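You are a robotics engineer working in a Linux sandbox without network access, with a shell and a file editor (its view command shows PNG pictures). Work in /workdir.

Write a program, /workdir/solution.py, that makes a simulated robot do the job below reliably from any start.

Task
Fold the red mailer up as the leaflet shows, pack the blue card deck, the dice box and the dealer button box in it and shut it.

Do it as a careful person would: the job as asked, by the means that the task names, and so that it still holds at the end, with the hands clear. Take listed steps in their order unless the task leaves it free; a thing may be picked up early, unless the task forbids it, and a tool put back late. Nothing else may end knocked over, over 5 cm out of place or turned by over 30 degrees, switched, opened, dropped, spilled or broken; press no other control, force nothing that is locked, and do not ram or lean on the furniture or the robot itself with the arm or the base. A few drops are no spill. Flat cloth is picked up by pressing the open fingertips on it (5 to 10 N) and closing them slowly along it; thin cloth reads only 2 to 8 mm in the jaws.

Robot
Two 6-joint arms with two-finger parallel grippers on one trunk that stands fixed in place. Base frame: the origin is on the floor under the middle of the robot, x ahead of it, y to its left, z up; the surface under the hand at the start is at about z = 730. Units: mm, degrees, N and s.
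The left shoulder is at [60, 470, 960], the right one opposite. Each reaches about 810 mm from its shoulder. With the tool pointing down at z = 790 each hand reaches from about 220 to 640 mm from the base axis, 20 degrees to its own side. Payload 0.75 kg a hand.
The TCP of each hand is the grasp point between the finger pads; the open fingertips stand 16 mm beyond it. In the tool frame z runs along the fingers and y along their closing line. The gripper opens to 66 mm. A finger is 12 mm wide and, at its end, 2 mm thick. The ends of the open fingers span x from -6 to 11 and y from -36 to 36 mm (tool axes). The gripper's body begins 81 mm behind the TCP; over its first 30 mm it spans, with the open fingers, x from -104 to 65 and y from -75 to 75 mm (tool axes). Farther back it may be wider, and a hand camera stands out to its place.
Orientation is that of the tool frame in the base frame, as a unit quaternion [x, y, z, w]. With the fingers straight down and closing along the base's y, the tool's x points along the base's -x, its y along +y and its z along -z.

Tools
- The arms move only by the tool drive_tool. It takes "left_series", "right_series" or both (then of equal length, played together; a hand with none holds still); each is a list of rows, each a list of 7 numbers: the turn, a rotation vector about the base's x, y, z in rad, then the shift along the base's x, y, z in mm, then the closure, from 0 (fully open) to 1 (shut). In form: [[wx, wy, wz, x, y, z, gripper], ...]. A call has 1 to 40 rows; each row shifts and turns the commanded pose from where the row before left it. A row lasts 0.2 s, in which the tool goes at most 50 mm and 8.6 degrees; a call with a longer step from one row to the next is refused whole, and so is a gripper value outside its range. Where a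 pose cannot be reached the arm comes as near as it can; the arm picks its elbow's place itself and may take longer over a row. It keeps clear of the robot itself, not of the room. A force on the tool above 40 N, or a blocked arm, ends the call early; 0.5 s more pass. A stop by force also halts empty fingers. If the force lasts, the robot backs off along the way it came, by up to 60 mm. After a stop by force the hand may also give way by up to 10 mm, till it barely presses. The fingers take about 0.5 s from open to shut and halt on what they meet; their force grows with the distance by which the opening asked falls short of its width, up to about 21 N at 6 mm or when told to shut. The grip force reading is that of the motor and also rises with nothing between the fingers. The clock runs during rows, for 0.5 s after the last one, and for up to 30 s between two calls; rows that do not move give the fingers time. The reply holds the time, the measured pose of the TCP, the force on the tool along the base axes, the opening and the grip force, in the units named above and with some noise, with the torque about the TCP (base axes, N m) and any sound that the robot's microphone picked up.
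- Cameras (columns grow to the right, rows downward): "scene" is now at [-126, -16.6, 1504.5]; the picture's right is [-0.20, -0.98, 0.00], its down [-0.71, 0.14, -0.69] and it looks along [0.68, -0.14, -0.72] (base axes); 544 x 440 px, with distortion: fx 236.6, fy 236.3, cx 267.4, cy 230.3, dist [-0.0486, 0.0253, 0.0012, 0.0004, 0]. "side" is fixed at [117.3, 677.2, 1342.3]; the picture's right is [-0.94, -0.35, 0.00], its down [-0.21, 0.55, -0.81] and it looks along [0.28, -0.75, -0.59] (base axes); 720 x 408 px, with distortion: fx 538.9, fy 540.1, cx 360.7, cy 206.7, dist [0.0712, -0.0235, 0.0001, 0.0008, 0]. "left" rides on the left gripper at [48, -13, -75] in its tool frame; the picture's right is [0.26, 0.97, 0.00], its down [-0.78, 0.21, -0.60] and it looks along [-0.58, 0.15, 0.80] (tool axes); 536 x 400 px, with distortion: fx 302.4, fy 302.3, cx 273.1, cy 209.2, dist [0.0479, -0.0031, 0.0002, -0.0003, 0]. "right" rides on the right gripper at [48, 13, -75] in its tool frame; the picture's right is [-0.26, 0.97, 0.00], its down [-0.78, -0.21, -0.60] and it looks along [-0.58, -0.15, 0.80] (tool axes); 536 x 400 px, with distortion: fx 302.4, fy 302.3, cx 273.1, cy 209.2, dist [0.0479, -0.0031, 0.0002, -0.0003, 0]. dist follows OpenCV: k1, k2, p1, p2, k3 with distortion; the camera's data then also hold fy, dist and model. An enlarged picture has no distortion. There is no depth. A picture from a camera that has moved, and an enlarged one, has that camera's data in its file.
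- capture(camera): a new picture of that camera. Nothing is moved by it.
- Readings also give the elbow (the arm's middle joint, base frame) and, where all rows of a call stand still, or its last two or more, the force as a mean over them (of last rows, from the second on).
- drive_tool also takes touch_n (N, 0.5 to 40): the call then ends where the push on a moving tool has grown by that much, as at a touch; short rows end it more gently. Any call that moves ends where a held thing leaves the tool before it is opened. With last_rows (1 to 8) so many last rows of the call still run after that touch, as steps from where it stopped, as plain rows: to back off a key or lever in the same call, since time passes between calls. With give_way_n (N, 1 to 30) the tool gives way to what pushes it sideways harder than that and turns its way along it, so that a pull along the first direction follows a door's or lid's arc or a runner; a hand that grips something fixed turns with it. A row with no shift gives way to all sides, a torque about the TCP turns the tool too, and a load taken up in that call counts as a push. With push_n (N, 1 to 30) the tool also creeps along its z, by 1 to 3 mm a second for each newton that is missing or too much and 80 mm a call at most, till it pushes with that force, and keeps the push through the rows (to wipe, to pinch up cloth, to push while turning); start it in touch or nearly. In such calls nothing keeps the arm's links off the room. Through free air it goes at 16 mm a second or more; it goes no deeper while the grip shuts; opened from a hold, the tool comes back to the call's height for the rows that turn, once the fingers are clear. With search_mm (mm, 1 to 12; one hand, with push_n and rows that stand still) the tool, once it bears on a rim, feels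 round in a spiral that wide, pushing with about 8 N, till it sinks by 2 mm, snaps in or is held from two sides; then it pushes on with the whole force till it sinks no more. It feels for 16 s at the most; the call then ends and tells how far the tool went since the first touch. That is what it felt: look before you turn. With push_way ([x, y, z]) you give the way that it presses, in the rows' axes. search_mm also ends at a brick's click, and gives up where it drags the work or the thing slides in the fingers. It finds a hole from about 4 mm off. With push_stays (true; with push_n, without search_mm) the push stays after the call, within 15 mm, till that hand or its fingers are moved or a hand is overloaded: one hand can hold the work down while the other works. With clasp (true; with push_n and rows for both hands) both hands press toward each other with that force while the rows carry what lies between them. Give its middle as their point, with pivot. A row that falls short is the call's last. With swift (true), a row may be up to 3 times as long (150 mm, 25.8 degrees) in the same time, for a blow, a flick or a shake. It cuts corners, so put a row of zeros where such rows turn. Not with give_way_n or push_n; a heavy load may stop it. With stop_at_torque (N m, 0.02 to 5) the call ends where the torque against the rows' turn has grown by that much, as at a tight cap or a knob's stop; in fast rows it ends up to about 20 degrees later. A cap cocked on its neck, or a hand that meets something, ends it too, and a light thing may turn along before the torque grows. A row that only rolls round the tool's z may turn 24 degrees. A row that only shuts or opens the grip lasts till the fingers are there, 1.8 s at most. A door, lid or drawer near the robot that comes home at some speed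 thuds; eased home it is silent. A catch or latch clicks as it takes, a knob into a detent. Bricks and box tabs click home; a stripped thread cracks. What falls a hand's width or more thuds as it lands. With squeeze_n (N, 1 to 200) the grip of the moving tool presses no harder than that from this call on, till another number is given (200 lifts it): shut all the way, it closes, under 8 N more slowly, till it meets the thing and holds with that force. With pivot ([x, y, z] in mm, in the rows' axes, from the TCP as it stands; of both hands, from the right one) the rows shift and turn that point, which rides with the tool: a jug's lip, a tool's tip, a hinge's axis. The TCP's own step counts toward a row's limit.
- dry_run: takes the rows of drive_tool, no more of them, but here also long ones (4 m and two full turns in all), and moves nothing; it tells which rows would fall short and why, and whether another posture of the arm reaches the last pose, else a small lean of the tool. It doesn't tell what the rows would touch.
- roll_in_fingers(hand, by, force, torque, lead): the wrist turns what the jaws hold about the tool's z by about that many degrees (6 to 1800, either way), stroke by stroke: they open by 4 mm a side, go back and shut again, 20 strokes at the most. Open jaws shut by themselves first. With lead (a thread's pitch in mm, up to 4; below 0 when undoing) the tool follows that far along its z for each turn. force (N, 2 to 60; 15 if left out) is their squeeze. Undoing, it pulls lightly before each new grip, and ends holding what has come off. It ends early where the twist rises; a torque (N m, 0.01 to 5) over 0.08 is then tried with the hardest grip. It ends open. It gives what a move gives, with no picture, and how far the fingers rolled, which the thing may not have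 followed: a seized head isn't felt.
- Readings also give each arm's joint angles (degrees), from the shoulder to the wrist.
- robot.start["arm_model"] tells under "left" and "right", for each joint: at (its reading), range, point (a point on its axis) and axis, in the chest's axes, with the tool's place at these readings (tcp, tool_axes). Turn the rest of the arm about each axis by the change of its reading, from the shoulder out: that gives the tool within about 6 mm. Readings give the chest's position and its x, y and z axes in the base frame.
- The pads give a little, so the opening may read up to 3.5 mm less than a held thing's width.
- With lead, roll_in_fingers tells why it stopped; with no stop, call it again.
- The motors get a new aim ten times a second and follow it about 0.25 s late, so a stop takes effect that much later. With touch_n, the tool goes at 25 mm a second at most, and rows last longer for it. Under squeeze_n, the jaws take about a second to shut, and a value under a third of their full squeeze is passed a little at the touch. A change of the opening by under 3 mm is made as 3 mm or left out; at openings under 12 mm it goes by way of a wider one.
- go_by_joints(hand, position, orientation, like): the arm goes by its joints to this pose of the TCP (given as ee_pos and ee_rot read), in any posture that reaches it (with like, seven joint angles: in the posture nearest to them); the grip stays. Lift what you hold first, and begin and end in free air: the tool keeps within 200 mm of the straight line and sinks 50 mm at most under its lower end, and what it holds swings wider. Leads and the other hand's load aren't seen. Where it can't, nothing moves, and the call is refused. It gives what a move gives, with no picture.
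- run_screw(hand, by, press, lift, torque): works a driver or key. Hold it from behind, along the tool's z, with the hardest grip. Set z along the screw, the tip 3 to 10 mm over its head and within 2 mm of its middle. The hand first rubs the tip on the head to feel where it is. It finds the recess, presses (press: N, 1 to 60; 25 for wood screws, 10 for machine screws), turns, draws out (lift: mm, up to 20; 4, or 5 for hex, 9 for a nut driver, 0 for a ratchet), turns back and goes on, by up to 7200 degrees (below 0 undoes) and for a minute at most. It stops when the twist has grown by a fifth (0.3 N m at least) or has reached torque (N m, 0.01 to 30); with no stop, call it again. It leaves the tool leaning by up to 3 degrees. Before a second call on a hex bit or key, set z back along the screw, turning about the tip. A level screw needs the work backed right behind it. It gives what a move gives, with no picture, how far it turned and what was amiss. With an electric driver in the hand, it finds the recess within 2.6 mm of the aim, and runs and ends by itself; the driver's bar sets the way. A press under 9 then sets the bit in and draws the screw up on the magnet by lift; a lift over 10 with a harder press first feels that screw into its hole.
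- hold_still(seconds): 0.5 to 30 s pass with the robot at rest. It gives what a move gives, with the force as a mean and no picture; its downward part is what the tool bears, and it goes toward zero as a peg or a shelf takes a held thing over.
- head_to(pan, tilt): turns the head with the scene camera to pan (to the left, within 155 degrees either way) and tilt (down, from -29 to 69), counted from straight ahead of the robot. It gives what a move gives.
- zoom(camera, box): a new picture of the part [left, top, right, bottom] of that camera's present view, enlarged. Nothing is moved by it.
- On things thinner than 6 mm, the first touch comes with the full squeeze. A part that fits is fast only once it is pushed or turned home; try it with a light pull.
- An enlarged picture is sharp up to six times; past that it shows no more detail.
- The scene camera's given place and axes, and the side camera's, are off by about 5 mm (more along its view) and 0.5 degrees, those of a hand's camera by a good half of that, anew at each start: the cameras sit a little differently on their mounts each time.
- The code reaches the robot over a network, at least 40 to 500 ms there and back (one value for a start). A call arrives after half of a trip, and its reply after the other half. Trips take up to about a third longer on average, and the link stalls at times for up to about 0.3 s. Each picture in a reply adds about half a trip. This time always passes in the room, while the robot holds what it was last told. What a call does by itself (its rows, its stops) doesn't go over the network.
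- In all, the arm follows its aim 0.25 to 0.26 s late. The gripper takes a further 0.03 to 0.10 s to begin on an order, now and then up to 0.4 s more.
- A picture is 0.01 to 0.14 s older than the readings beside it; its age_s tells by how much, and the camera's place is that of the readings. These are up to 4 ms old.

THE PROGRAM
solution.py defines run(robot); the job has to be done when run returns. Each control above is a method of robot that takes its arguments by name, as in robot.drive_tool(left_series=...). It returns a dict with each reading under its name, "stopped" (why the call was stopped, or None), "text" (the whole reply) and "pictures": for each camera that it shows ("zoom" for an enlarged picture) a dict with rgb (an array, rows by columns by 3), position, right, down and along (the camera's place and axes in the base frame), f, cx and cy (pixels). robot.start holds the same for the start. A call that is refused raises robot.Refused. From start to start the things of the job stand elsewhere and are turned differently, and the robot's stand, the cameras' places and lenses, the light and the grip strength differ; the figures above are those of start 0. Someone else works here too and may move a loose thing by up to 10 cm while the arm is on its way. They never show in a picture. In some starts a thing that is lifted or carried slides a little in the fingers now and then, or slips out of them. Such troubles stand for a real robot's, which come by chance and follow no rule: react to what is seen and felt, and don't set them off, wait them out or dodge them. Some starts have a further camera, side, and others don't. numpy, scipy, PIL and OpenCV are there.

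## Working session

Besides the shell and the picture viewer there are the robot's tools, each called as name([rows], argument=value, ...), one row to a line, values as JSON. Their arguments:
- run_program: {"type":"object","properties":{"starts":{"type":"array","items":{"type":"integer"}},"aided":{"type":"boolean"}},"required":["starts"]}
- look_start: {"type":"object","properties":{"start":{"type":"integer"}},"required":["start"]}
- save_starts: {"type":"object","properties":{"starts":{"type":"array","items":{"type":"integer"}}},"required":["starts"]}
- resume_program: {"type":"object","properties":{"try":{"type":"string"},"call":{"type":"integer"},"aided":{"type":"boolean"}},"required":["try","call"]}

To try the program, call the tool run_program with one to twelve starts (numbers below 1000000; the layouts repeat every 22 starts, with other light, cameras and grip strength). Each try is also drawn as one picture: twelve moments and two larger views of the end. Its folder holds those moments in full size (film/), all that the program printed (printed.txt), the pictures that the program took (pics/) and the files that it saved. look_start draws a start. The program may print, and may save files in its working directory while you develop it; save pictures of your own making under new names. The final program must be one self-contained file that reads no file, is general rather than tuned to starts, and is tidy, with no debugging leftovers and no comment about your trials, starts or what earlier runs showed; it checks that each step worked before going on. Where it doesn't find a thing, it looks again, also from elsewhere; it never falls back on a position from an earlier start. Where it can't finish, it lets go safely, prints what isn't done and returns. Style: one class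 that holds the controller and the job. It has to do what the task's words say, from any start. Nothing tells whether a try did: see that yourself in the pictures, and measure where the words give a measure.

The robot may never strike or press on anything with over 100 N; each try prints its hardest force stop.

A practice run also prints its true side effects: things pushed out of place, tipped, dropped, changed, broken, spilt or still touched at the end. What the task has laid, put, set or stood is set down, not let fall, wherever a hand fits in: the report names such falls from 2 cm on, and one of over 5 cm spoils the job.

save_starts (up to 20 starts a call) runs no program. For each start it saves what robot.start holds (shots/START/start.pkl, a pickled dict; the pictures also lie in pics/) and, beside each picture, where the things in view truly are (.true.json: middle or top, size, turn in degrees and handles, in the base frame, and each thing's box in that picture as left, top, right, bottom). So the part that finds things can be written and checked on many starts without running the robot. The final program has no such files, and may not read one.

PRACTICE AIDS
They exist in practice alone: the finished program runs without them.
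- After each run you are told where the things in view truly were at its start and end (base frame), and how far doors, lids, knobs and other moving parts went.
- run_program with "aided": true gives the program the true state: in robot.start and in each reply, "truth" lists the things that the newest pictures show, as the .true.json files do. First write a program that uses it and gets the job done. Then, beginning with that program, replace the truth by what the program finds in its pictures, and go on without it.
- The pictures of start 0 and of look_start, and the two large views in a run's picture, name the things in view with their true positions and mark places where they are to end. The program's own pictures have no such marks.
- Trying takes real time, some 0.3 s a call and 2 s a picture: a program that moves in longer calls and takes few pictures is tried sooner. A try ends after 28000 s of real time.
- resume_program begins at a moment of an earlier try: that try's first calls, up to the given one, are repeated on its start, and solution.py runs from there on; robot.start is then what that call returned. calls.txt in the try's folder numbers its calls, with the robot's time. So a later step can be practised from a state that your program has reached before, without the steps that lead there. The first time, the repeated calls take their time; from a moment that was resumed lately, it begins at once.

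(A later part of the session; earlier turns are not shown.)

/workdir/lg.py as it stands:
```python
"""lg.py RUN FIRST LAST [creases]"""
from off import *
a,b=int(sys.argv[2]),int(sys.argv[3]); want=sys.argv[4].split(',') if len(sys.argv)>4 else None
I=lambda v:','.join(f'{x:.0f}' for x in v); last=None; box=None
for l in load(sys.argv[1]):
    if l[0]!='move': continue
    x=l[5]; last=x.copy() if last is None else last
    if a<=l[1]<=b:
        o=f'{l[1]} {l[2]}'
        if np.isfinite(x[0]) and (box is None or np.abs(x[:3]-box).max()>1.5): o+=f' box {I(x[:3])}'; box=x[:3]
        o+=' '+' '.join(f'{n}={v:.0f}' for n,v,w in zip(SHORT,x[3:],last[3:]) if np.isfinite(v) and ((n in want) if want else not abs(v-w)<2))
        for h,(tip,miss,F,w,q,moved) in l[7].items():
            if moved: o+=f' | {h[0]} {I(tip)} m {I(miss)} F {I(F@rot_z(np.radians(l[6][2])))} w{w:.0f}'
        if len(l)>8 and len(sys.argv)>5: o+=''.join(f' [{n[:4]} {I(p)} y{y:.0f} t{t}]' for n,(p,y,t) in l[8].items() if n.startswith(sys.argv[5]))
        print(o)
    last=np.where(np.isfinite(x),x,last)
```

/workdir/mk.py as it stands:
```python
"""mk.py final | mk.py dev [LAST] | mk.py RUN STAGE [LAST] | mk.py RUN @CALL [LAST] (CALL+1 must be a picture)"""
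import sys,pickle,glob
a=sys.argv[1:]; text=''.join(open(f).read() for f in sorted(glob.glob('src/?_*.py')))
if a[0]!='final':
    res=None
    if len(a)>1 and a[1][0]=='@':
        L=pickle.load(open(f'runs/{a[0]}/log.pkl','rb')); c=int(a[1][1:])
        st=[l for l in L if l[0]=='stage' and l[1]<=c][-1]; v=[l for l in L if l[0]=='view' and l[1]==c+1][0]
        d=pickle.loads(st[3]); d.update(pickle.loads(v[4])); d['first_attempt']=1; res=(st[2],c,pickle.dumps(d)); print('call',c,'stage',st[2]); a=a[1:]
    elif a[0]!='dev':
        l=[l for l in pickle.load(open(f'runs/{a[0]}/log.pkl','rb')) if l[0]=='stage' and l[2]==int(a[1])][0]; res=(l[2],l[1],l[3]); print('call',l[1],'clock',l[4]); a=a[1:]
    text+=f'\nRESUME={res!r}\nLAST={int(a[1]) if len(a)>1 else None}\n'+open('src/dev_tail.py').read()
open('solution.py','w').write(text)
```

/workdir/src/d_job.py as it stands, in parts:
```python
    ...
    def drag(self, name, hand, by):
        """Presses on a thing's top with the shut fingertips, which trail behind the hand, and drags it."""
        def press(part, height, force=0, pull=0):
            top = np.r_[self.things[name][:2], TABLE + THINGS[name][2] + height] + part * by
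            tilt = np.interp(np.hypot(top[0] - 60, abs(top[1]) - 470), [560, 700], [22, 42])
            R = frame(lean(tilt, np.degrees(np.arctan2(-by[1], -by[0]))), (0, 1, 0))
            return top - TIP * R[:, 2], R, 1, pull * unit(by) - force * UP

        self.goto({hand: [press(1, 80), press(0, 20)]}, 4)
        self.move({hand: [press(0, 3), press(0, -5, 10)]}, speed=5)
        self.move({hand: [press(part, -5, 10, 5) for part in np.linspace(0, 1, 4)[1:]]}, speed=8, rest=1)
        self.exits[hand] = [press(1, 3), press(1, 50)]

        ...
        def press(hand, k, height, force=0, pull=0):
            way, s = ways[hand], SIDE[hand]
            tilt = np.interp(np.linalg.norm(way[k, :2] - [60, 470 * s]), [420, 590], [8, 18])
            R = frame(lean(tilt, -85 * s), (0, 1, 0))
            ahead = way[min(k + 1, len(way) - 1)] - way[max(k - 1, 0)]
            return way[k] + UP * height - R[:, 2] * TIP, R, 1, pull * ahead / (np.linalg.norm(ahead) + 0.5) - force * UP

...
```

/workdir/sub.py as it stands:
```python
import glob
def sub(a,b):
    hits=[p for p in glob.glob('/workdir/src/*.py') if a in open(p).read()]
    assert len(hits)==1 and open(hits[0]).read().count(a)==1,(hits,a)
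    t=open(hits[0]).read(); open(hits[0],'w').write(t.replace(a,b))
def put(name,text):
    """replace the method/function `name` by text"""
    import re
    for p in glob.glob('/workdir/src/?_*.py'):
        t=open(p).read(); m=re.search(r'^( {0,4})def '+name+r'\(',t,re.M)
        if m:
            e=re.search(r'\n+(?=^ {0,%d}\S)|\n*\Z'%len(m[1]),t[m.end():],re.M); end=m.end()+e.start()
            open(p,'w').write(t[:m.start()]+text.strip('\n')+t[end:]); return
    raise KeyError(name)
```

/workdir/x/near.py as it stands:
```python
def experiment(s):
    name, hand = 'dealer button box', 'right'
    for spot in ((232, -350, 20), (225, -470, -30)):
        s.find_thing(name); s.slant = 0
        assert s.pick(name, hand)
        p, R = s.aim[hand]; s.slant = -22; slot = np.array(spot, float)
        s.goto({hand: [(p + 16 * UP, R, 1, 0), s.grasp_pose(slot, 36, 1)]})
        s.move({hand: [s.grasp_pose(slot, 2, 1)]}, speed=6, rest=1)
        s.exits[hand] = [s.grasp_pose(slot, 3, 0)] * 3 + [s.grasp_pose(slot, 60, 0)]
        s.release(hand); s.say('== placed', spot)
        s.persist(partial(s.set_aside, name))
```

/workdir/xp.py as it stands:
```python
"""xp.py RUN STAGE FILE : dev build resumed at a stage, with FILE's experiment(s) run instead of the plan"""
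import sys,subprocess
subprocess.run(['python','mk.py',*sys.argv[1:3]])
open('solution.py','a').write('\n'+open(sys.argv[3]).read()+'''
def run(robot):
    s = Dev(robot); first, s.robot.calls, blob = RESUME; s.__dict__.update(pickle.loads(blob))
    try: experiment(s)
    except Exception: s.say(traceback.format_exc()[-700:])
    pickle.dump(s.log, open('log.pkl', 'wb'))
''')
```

resume_program(try="077_start114", call=75, aided=true)

```text
start 114: the program ran to its end; ended at 325 s after 83 calls; force stops 0; side effects: none; picture: runs/079_start114/film.png
truly, at the start (base frame, mm): red mailer middle [273.0, -51.0, 731.0], turned -110.0 degrees; blue card deck middle [570.0, 262.0, 739.0], turned -48.0 degrees; red mailer inside top [277.0, -52.0, 733.0], turned -110.0 degrees; dice box middle [559.0, -289.0, 739.0], turned 116.0 degrees; dealer button box middle [305.0, -308.0, 738.0], turned 23.0 degrees; red mailer right lid wing middle [408.0, -220.0, 731.0], turned to 0.0 degrees (shut 90.0, open 0.0); red mailer left outer wall middle [319.0, 74.0, 731.0], turned to -0.0 degrees (shut 90.0, open 0.0); red mailer left wall top middle [331.0, 109.0, 731.0], turned to 0.0 degrees (shut 90.0, open 0.0); red mailer right back ear middle [318.0, -196.0, 731.0], turned to 0.0 degrees (shut 90.0, open 0.0); red mailer left inner wall middle [344.0, 143.0, 731.0], turned to 0.0 degrees (shut 90.0, open 0.0); red mailer left back ear middle [401.0, 32.0, 731.0], turned to 0.0 degrees (shut 90.0, open 0.0); red mailer left front ear middle [229.0, 95.0, 731.0], turned to -0.0 degrees (shut 90.0, open 0.0); red mailer right wall top middle [215.0, -210.0, 731.0], turned to 0.0 degrees (shut 90.0, open 0.0); red mailer right inner wall middle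 [203.0, -245.0, 731.0], turned to 0.0 degrees (shut 90.0, open 0.0); red mailer right outer wall middle [228.0, -175.0, 731.0], turned to -0.0 degrees (shut 90.0, open 0.0); red mailer lid middle [447.0, -114.0, 731.0], turned to -0.0 degrees (shut 90.0, open 0.0)
truly, at the end (base frame, mm): red mailer middle [273.0, -51.0, 731.0], turned -110.0 degrees; blue card deck middle [528.0, 400.0, 739.0], turned -90.0 degrees; red mailer inside top [277.0, -52.0, 733.0], turned -110.0 degrees; dice box middle [530.0, -343.0, 739.0], turned -180.0 degrees; dealer button box middle [529.0, -442.0, 738.0], turned -1.0 degrees; red mailer right inner wall middle [203.0, -245.0, 731.0], turned to 0.0 degrees (shut 90.0, open 0.0); red mailer right wall top middle [215.0, -210.0, 731.0], turned to 0.0 degrees (shut 90.0, open 0.0); red mailer right back ear middle [318.0, -196.0, 731.0], turned to 0.0 degrees (shut 90.0, open 0.0); red mailer right lid wing middle [408.0, -220.0, 731.0], turned to 0.0 degrees (shut 90.0, open 0.0); red mailer right outer wall middle [228.0, -175.0, 731.0], turned to -0.0 degrees (shut 90.0, open 0.0); red mailer back wall middle [361.0, -83.0, 731.0], turned to -0.0 degrees (shut 90.0, open 0.0); red mailer lid middle [447.0, -114.0, 731.0], turned to -0.0 degrees (shut 90.0, open 0.0); red mailer tuck flap middle [529.0, -144.0, 731.0], turned to -0.0 degrees (shut 90.0, open 0.0); blue charger middle [35.0, -672.0, 747.0], turned -108.0 degrees; red mailer left inner wall middle [344.0, 143.0, 731.0], turned to 0.0 degrees (shut 90.0, open 0.0); red mailer front wall middle [186.0, -19.0, 731.0], turned to 0.0 degrees (shut 90.0, open 0.0)
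truly, parts that move: red mailer right lid wing turns from 90 (shut) to 0 (open) degrees: 0 at the start, 0 to 0 on the way, 0 at the end; red mailer left outer wall turns from 90 (shut) to 0 (open) degrees: -0 at the start, -0 to -0 on the way, -0 at the end; red mailer left wall top turns from 90 (shut) to 0 (open) degrees: 0 at the start, 0 to 0 on the way, 0 at the end; red mailer right back ear turns from 90 (shut) to 0 (open) degrees: 0 at the start, 0 to 0 on the way, 0 at the end; red mailer left inner wall turns from 90 (shut) to 0 (open) degrees: 0 at the start, 0 to 0 on the way, 0 at the end; red mailer left back ear turns from 90 (shut) to 0 (open) degrees: 0 at the start, 0 to 0 on the way, 0 at the end; red mailer left front ear turns from 90 (shut) to 0 (open) degrees: -0 at the start, -0 to -0 on the way, -0 at the end; red mailer right wall top turns from 90 (shut) to 0 (open) degrees: 0 at the start, 0 to 0 on the way, 0 at the end
```

```bash
cd /workdir && cat runs/079_start114/say.txt | cut -c1-200 | head -40; python lg.py 079_start114 75 400 F deal | grep -E "drag" | head -24 | cut -c1-200; python mk.py 073_start70 @48 4
```

```text
76 found dealer button box [ 317.2 -310.6   23. ] ([305.0, -308.0, 738.0], 23.0, 0)
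== placed (232, -350, 20)
100 found dealer button box [ 233.9 -351.9   20. ] ([221.0, -350.0, 738.0], 20.0, 0)
106 found dealer button box [ 293.3 -353.6   19. ] ([281.0, -351.0, 738.0], 19.0, 0)
120 found dealer button box [ 544. -444.    1.] ([530.0, -444.0, 738.0], -1.0, 0)
121 found dealer button box [ 544. -444.    0.] ([530.0, -444.0, 738.0], -1.0, 0)
== placed (225, -470, -30)
138 found dealer button box [ 217.4 -468.2  150. ] ([206.0, -465.0, 738.0], -30.0, 0)
144 found dealer button box [ 294.6 -466.6  150. ] ([281.0, -464.0, 738.0], -30.0, 0)
158 found dealer button box [ 542. -443.    0.] ([529.0, -442.0, 738.0], -1.0, 0)
101 drag F=0 | r 55,-297,38 m 2,2,1 F 1,1,3 w0 [deal 40,-301,8 y20 t0]
102 drag F=0 | r 52,-300,15 m -1,-1,3 F 0,-1,26 w0 [deal 40,-301,8 y20 t0]
103 drag F=0 | r 102,-281,14 m -4,-1,2 F -13,-7,25 w0 [deal 90,-281,8 y19 t0]
139 drag  | r 76,-415,35 m -1,-1,-2 F 2,1,3 w0 [deal 65,-414,8 y-30 t0]
140 drag F=0 | r 75,-414,14 m -1,-0,2 F 0,-1,23 w0 [deal 66,-414,8 y-30 t0]
141 drag  | r 141,-389,14 m -4,-0,2 F -15,-6,26 w0 [deal 130,-390,8 y-30 t0]
call 48 stage 1
```

```bash
cd /workdir && python - <<'E'
from sub import *
sub("press(0, -5, 10)","press(0, -3, 10)")
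sub("press(part, -5, 10, 5)","press(part, -3, 10, 5)")
E
python mk.py 073_start70 @48 4
```

```text
call 48 stage 1
```

resume_program(try="073_start70", call=48, aided=true)

```text
start 70: the program ran to its end; ended at 204 s after 55 calls; force stops 0; side effects: none; picture: runs/080_start70/film.png
truly, at the start (base frame, mm): red mailer middle [273.0, -51.0, 731.0], turned -110.0 degrees; blue card deck middle [570.0, 262.0, 739.0], turned -48.0 degrees; red mailer inside top [277.0, -52.0, 733.0], turned -110.0 degrees; dice box middle [559.0, -289.0, 739.0], turned 116.0 degrees; dealer button box middle [305.0, -308.0, 738.0], turned 23.0 degrees; red mailer left outer wall middle [319.0, 74.0, 731.0], turned to -0.0 degrees (shut 90.0, open 0.0); red mailer left wall top middle [331.0, 109.0, 731.0], turned to 0.0 degrees (shut 90.0, open 0.0); red mailer left inner wall middle [344.0, 143.0, 731.0], turned to 0.0 degrees (shut 90.0, open 0.0); red mailer left back ear middle [401.0, 32.0, 731.0], turned to 0.0 degrees (shut 90.0, open 0.0); red mailer right lid wing middle [408.0, -220.0, 731.0], turned to 0.0 degrees (shut 90.0, open 0.0); red mailer left front ear middle [229.0, 95.0, 731.0], turned to -0.0 degrees (shut 90.0, open 0.0); red mailer right back ear middle [318.0, -196.0, 731.0], turned to 0.0 degrees (shut 90.0, open 0.0); red mailer back wall middle [361.0, -83.0, 731.0], turned to -0.0 degrees (shut 90.0, open 0.0); red mailer left lid wing middle [485.0, -8.0, 731.0], turned to 0.0 degrees (shut 90.0, open 0.0); red mailer front wall middle [186.0, -19.0, 731.0], turned to 0.0 degrees (shut 90.0, open 0.0); red mailer lid middle [447.0, -114.0, 731.0], turned to -0.0 degrees (shut 90.0, open 0.0)
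truly, at the end (base frame, mm): red mailer middle [273.0, -51.0, 731.0], turned -110.0 degrees; blue card deck middle [530.0, 400.0, 739.0], turned -90.0 degrees; red mailer inside top [277.0, -52.0, 733.0], turned -110.0 degrees; dice box middle [533.0, -344.0, 739.0], turned 180.0 degrees; dealer button box middle [528.0, -444.0, 738.0], turned -2.0 degrees; red mailer right inner wall middle [203.0, -245.0, 731.0], turned to 0.0 degrees (shut 90.0, open 0.0); red mailer right wall top middle [215.0, -210.0, 731.0], turned to 0.0 degrees (shut 90.0, open 0.0); red mailer right back ear middle [318.0, -196.0, 731.0], turned to 0.0 degrees (shut 90.0, open 0.0); red mailer right lid wing middle [408.0, -220.0, 731.0], turned to 0.0 degrees (shut 90.0, open 0.0); red mailer right outer wall middle [228.0, -175.0, 731.0], turned to -0.0 degrees (shut 90.0, open 0.0); red mailer left inner wall middle [344.0, 143.0, 731.0], turned to 0.0 degrees (shut 90.0, open 0.0); red mailer left wall top middle [331.0, 109.0, 731.0], turned to 0.0 degrees (shut 90.0, open 0.0); red mailer right front ear middle [146.0, -133.0, 731.0], turned to -0.0 degrees (shut 90.0, open 0.0); red mailer left front ear middle [229.0, 95.0, 731.0], turned to -0.0 degrees (shut 90.0, open 0.0); red mailer back wall middle [361.0, -83.0, 731.0], turned to -0.0 degrees (shut 90.0, open 0.0); red mailer lid middle [447.0, -114.0, 731.0], turned to -0.0 degrees (shut 90.0, open 0.0)
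truly, parts that move: red mailer left outer wall turns from 90 (shut) to 0 (open) degrees: -0 at the start, -0 to -0 on the way, -0 at the end; red mailer left wall top turns from 90 (shut) to 0 (open) degrees: 0 at the start, 0 to 0 on the way, 0 at the end; red mailer left inner wall turns from 90 (shut) to 0 (open) degrees: 0 at the start, 0 to 0 on the way, 0 at the end; red mailer left back ear turns from 90 (shut) to 0 (open) degrees: 0 at the start, 0 to 0 on the way, 0 at the end; red mailer right lid wing turns from 90 (shut) to 0 (open) degrees: 0 at the start, 0 to 0 on the way, 0 at the end; red mailer left front ear turns from 90 (shut) to 0 (open) degrees: -0 at the start, -0 to -0 on the way, -0 at the end; red mailer right back ear turns from 90 (shut) to 0 (open) degrees: 0 at the start, 0 to 0 on the way, 0 at the end; red mailer back wall turns from 90 (shut) to 0 (open) degrees: -0 at the start, -0 to -0 on the way, -0 at the end
```

```bash
cd /workdir && cat runs/080_start70/say.txt | cut -c1-200 | head -40; python lg.py 080_start70 48 400 F blue | grep -E "drag" | head -24 | cut -c1-200; python xp.py 077_start114 3 x/near.py
```

```text
== 1 setting the blue card deck aside call 48 real 0
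49 found blue card deck [666.5 248.4  32. ] ([657.0, 247.0, 739.0], -59.0, 0)
55 found blue card deck [620.  269.5  33. ] ([611.0, 268.0, 739.0], -57.0, 0)
70 found blue card deck [537. 401.   0.] ([530.0, 400.0, 739.0], -90.0, 0)
== 2 setting the dice box aside call 70 real 27
71 found dice box [ 571.5 -289.3  116. ] ([559.0, -289.0, 739.0], 116.0, 0)
88 found dice box [ 546. -345.  180.] ([533.0, -344.0, 739.0], 180.0, 0)
== 3 setting the dealer button box aside call 88 real 46
89 found dealer button box [ 316.8 -309.7   22. ] ([305.0, -308.0, 738.0], 23.0, 0)
103 found dealer button box [ 541. -444.   -1.] ([528.0, -444.0, 738.0], -2.0, 0)
== END call 103 real 61
50 drag box 273,-51,-20  | l 258,410,39 m -2,-2,1 F -12,1,4 w0 [blue 251,408,9 y-59 t0]
51 drag  | l 264,414,23 m 4,2,8 F -13,-0,20 w0 [blue 255,408,9 y-59 t0]
52 drag  | l 214,418,22 m 5,1,7 F 11,-1,9 w0 [blue 204,412,9 y-57 t0]
call 75 clock 154.8
```

resume_program(try="077_start114", call=75, aided=true)

```text
start 114: the program ran to its end; ended at 323 s after 87 calls; force stops 0; side effects: none; picture: runs/081_start114/film.png
truly, at the start (base frame, mm): red mailer middle [273.0, -51.0, 731.0], turned -110.0 degrees; blue card deck middle [570.0, 262.0, 739.0], turned -48.0 degrees; red mailer inside top [277.0, -52.0, 733.0], turned -110.0 degrees; dice box middle [559.0, -289.0, 739.0], turned 116.0 degrees; dealer button box middle [305.0, -308.0, 738.0], turned 23.0 degrees; red mailer right lid wing middle [408.0, -220.0, 731.0], turned to 0.0 degrees (shut 90.0, open 0.0); red mailer left outer wall middle [319.0, 74.0, 731.0], turned to -0.0 degrees (shut 90.0, open 0.0); red mailer left wall top middle [331.0, 109.0, 731.0], turned to 0.0 degrees (shut 90.0, open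 0.0); red mailer right back ear middle [318.0, -196.0, 731.0], turned to 0.0 degrees (shut 90.0, open 0.0); red mailer left inner wall middle [344.0, 143.0, 731.0], turned to 0.0 degrees (shut 90.0, open 0.0); red mailer left back ear middle [401.0, 32.0, 731.0], turned to 0.0 degrees (shut 90.0, open 0.0); red mailer left front ear middle [229.0, 95.0, 731.0], turned to -0.0 degrees (shut 90.0, open 0.0); red mailer right wall top middle [215.0, -210.0, 731.0], turned to 0.0 degrees (shut 90.0, open 0.0); red mailer right inner wall middle [203.0, -245.0, 731.0], turned to 0.0 degrees (shut 90.0, open 0.0); red mailer right outer wall middle [228.0, -175.0, 731.0], turned to -0.0 degrees (shut 90.0, open 0.0); red mailer lid middle [447.0, -114.0, 731.0], turned to -0.0 degrees (shut 90.0, open 0.0)
truly, at the end (base frame, mm): red mailer middle [273.0, -51.0, 731.0], turned -110.0 degrees; blue card deck middle [528.0, 400.0, 739.0], turned -90.0 degrees; red mailer inside top [277.0, -52.0, 733.0], turned -110.0 degrees; dice box middle [530.0, -343.0, 739.0], turned -180.0 degrees; dealer button box middle [531.0, -443.0, 738.0], turned 0.0 degrees; red mailer right inner wall middle [203.0, -245.0, 731.0], turned to 0.0 degrees (shut 90.0, open 0.0); red mailer right wall top middle [215.0, -210.0, 731.0], turned to 0.0 degrees (shut 90.0, open 0.0); red mailer right back ear middle [318.0, -196.0, 731.0], turned to 0.0 degrees (shut 90.0, open 0.0); red mailer right lid wing middle [408.0, -220.0, 731.0], turned to 0.0 degrees (shut 90.0, open 0.0); red mailer right outer wall middle [228.0, -175.0, 731.0], turned to -0.0 degrees (shut 90.0, open 0.0); red mailer back wall middle [361.0, -83.0, 731.0], turned to -0.0 degrees (shut 90.0, open 0.0); red mailer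 lid middle [447.0, -114.0, 731.0], turned to -0.0 degrees (shut 90.0, open 0.0); red mailer tuck flap middle [529.0, -144.0, 731.0], turned to -0.0 degrees (shut 90.0, open 0.0); blue charger middle [35.0, -672.0, 747.0], turned -108.0 degrees; red mailer left inner wall middle [344.0, 143.0, 731.0], turned to 0.0 degrees (shut 90.0, open 0.0); red mailer front wall middle [186.0, -19.0, 731.0], turned to 0.0 degrees (shut 90.0, open 0.0)
truly, parts that move: red mailer right lid wing turns from 90 (shut) to 0 (open) degrees: 0 at the start, 0 to 0 on the way, 0 at the end; red mailer left outer wall turns from 90 (shut) to 0 (open) degrees: -0 at the start, -0 to -0 on the way, -0 at the end; red mailer left wall top turns from 90 (shut) to 0 (open) degrees: 0 at the start, 0 to 0 on the way, 0 at the end; red mailer right back ear turns from 90 (shut) to 0 (open) degrees: 0 at the start, 0 to 0 on the way, 0 at the end; red mailer left inner wall turns from 90 (shut) to 0 (open) degrees: 0 at the start, 0 to 0 on the way, 0 at the end; red mailer left back ear turns from 90 (shut) to 0 (open) degrees: 0 at the start, 0 to 0 on the way, 0 at the end; red mailer left front ear turns from 90 (shut) to 0 (open) degrees: -0 at the start, -0 to -0 on the way, -0 at the end; red mailer right wall top turns from 90 (shut) to 0 (open) degrees: 0 at the start, 0 to 0 on the way, 0 at the end
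```

```bash
cd /workdir && cat runs/081_start114/say.txt | cut -c1-200 | head -40; python lg.py 081_start114 75 400 F deal | grep -E "drag" | head -24 | cut -c1-200; cat src/e_fold.py | head -150
```

```text
76 found dealer button box [ 317.2 -310.6   23. ] ([305.0, -308.0, 738.0], 23.0, 0)
== placed (232, -350, 20)
100 found dealer button box [ 231.  -352.8   20. ] ([218.0, -351.0, 738.0], 19.0, 0)
106 found dealer button box [ 291.8 -355.1   19. ] ([279.0, -352.0, 738.0], 19.0, 0)
121 found dealer button box [ 543. -444.    0.] ([530.0, -443.0, 738.0], -1.0, 0)
122 found dealer button box [ 543. -444.    0.] ([530.0, -443.0, 738.0], -1.0, 0)
== placed (225, -470, -30)
141 found dealer button box [ 222.2 -469.9  150. ] ([212.0, -467.0, 738.0], -30.0, 0)
147 found dealer button box [ 295.8 -468.5  330. ] ([283.0, -466.0, 738.0], -30.0, 0)
162 found dealer button box [ 544. -443.    1.] ([531.0, -443.0, 738.0], 0.0, 0)
101 drag F=0 | r 51,-298,38 m 1,2,1 F 1,1,3 w0 [deal 38,-303,8 y19 t0]
102 drag F=0 | r 52,-301,15 m 1,-0,1 F 1,0,20 w0 [deal 38,-303,8 y19 t0]
103 drag F=0 | r 105,-282,14 m -1,-1,0 F -11,-6,18 w0 [deal 91,-283,8 y19 t0]
142 drag  | r 80,-414,36 m -1,-0,-1 F 3,-0,4 w0 [deal 71,-414,8 y-30 t0]
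143 drag F=0 | r 79,-414,15 m -3,-1,1 F -2,-1,14 w0 [deal 71,-414,8 y-30 t0]
144 drag  | r 143,-391,14 m -2,0,0 F -11,-4,15 w0 [deal 135,-391,8 y-30 t0]

    # ---- Folding the walls

    def hold_floor(self, hand, u, v, fingers, closing, press=24):
        """Pins the floor to the table with the shut fingertips."""
        def over(height, force=0):
            return self.at((u, v, height), fingers, closing, force=force)

        if not self.hover({hand: [over(115)]}):
            raise InterruptedError
        self.goto({hand: [over(15)]})
        self.exits[hand] = [over(4), over(115)]
        self.move({hand: [over(4), over(3, press)]}, speed=5)

    def gap(self, panel, edge):
        """The room between the table and a panel's edge."""
        return self.spot(panel, (*edge, -CARD / 2))[2]

    def lift_edge(self, hand, panel, edge, bends, push):
        """Raises a flat flap till it is creased, by the friction of the outer finger's pad on its cut edge."""
        edge = np.array([*edge, 0.0])
        out = np.sign(edge) * (np.abs(edge) == np.abs(edge).max())
        fingers, closing = -UP - out * np.tan(np.radians(7)), np.abs(out) * [1, -1, 0]

        def pad(place, force=0, T=np.eye(3)):
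            return self.at(place, T @ fingers, T @ closing, 0, out @ closing, force)

        flat = self.spot(panel, edge) * [1, 1, 0] + UP / 2
        self.goto({hand: [pad(flat + 7 * out + 90 * UP), pad(flat + 7 * out + 35 * UP)]}, 5, spin=8)
        self.goto({hand: [pad(flat + 7 * out + 8 * UP)]}, 1.2)
        press = [pad(flat - out, -force * out - 8 * UP) for force in np.linspace(0, push, 9)[1:]]
        self.move({hand: [pad(flat + 6 * out), pad(flat + 6 * out, 8), pad(flat, 8), *press]}, speed=2.5, rest=1)
        path = []
        for part in np.linspace(0, 1, 9)[1:]:
            R, p = fold(self.angles({crease: angle * part for crease, angle in bends.items()}))[panel]
            T = turn(turn_of(R) * (0.9 if panel == 'tuck' else 0.6))
            path.append(pad(R @ (edge - out - UP) + p, -push * R @ out, T))
        self.move({hand: path}, speed=2.5, rest=1)
        loose = R @ (edge + 4 * out) + p
        clear = flat + 9 * out + loose[2] * UP
        self.move({hand: [pad(loose, 0, T), pad(clear, 0, T), pad(clear + 8 * out + 25 * UP)]}, speed=7)
        self.expect({crease: max(0, 0.45 * angle - 5) for crease, angle in bends.items()})

    def crease_flap(self, hand, panel, edge, bends):
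        """Lifts a flap's edge till a finger fits under it, pushing harder each time that the pad slips."""
        for push in (13.5, 16, 19, 21):
            if self.gap(panel, edge) < (11 if panel == 'tuck' else 7):
                self.lift_edge(hand, panel, edge, bends, push)
                self.retire(hand)
                self.look({panel: (0, 30)})
        if self.gap(panel, edge) < 7:
            raise InterruptedError

    def end_finger(self, hand, place, tilt, grip=0, force=0):
        """The waypoint for the lower finger at the front wall (the right hand) or at the back wall (the left)."""
        return self.at(place, lean(tilt, 90 + 90 * SIDE[hand]), (1, 0, 0), grip, SIDE[hand], force)

    def sweep(self, hand, strokes, speed):
        """Pushes a panel over, stroke by stroke, making up for what the arm lags, while the other hand braces.

        A stroke lists (panel, angles, point on its underside, tilt, closure, force)."""
        lead, holder = 0.0, OTHER[hand]
        for stroke in strokes:
            path = []
            for panel, angles, point, tilt, grip, force in stroke:
                R, p = fold(self.angles(angles))[panel]
                place, normal = R @ (*point, -CARD / 2) + p, R[:, 2]
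                path.append(self.end_finger(hand, place + lead * normal, tilt, grip, force * normal))
            brace = -0.7 * path[-1][3] * [1, 1, 0] - 24 * UP
            self.move({hand: path, holder: [(*self.aim[holder], None, brace)]}, speed=speed, rest=1)
            lead = np.clip(lead + 0.7 * (place - self.tip(hand, SIDE[hand])) @ normal, -15, 25)

    def fold_front(self):
        """Folds the front wall far over, so that it springs back to upright."""
        self.look({'front': (0, 110), 'left front ear': (-50, 10), 'right front ear': (-50, 10)})
        if self.angle('front') > 83:
            return True
        if self.angle('front') < 4 and not self.is_at(CROSSWISE, 25, 11):
            self.turn_blank()
            return False
        self.hold_floor('left', 4, -28, lean(38, 175), (0, 1, 0), 20)
        self.crease_flap('right', 'front', (-126.4, 30), {'front': 36})

        def key(angle, force=4.8):
            tilt = np.interp(angle, [35, 55, 95, 150], [52, 50, 40, 28])
            return 'front', {'front': angle}, (-114, 42), tilt, np.interp(angle, [55, 95], [0, 0.5]), force

        def place(angle, out=0, up=0):
            _, angles, point, tilt, grip, _ = key(angle)
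            return self.end_finger('right', self.spot('front', (*point, -CARD / 2), angles) + [-out, 0, up], tilt, grip)

        start = self.angle('front')
        under = max(start / 2, start - 25)
        self.move({'right': [place(under, 35, 70), place(under, 32, 30)]})
        self.goto({'right': [place(under, 27, 1)]}, 2)
        self.move({'right': [place(under)]}, speed=5)
        strokes = [[key(angle)] for angle in (20, 35, 55, 75, 95, 115, 135, 150, 160, 164) if angle > start]
        self.sweep('right', strokes, 6)
        self.move({'right': [place(130), place(105), place(70), place(70, 35, 70)],
                   'left': [(*self.aim['left'], None, 24)]}, speed=10)
        self.release(*SIDE)
        self.expect({'front': 86, 'left front ear': -32, 'right front ear': -32})
        return False

    def raise_lid(self):
        """Scoops up the tuck flap and carries lid and back wall up with it."""
        self.crease_flap('left', 'tuck', (303, 0), {'lid': 3, 'tuck': 40})
        low = self.gap('tuck', (303, 0)) / 2

        def key(angle):
            return 'tuck', {'back': angle, 'lid': min(angle, 11), 'tuck': 18}, (275, 0), min(60, 54 + angle / 2), 0, 1.3

        start = self.angle('back')
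        edge = self.spot('tuck', (303, 0, 0))[0]
        self.move({'left': [self.end_finger('left', (edge + 20, 0, low + up), 50) for up in (80, 30)]})
        self.goto({'left': [self.end_finger('left', (edge + 14, 0, low + 1), 52)]}, 2)
        self.move({'left': [self.end_finger('left', (edge - 18, 0, low - 1), 52)]}, speed=6)
        self.sweep('left', [[key(angle) for angle in stroke if angle > start - 5]
                            for stroke in ((2, 6, 12, 25), (40, 55, 70, 85))], 15)
        down = [self.spot('tuck', (275, 0, 0), {'back': back, 'lid': lid, 'tuck': 16})
                for back, lid in ((70, 8), (55, 4), (40, 0), (28, 0))]
        self.move({'left': [self.end_finger('left', place, 60) for place in down + [(320, 0, 110)]]}, speed=20)
        self.expect({'back': 40, 'lid': 0, 'tuck': 12})

    def push_back_wall(self):
        """Pushes the raised back wall far over with the shut fingertips."""
        def key(angle):
            out = np.interp(angle, [38, 60, 75, 90, 110], [90, 60, 30, 0, -8])
            tilt = np.interp(angle, [38, 60, 75, 90, 110, 128, 150], [80, 78, 72, 62, 52, 45, 38])
            force = 264 / (68 + out) * (1 + (angle > 130))
            return 'lid' if out > 0 else 'back', {'back': angle, 'lid': 0}, (127 + out, 0), tilt, 1, force

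        def place(angle, out=0):
            panel, angles, point, tilt, _, _ = key(angle)
            return self.end_finger('left', self.spot(panel, (*point, -CARD / 2), angles) + [out, 0, 0], tilt, 1)

        start = self.angle('back')
        self.move({'left': [place(start, 110), place(start, 32)]})
        self.sweep('left', [[key(angle) for angle in stroke if angle > start]
                            for stroke in ((38, 60, 75), (90, 110), (128,), (140,), (150,))], 8)
        self.move({'left': [place(130), place(105), place(85), place(75, 75), place(70, 150)],
                   'right': [(*self.aim['right'], None, 24)]}, speed=10)
        self.expect({'back': 72, 'lid': -14, 'tuck': 8, 'left back ear': -10, 'right back ear': -10})

    def fold_back(self):
        """Folds the back wall, with the lid on it, far over, so that it springs back to nearly upright."""
        self.look({'back': (0, 100), 'lid': (-30, 20), 'front': (55, 100)})
        if self.angle('back') > 60:
            return True
        if not self.is_at(CROSSWISE, 25, 11):
```

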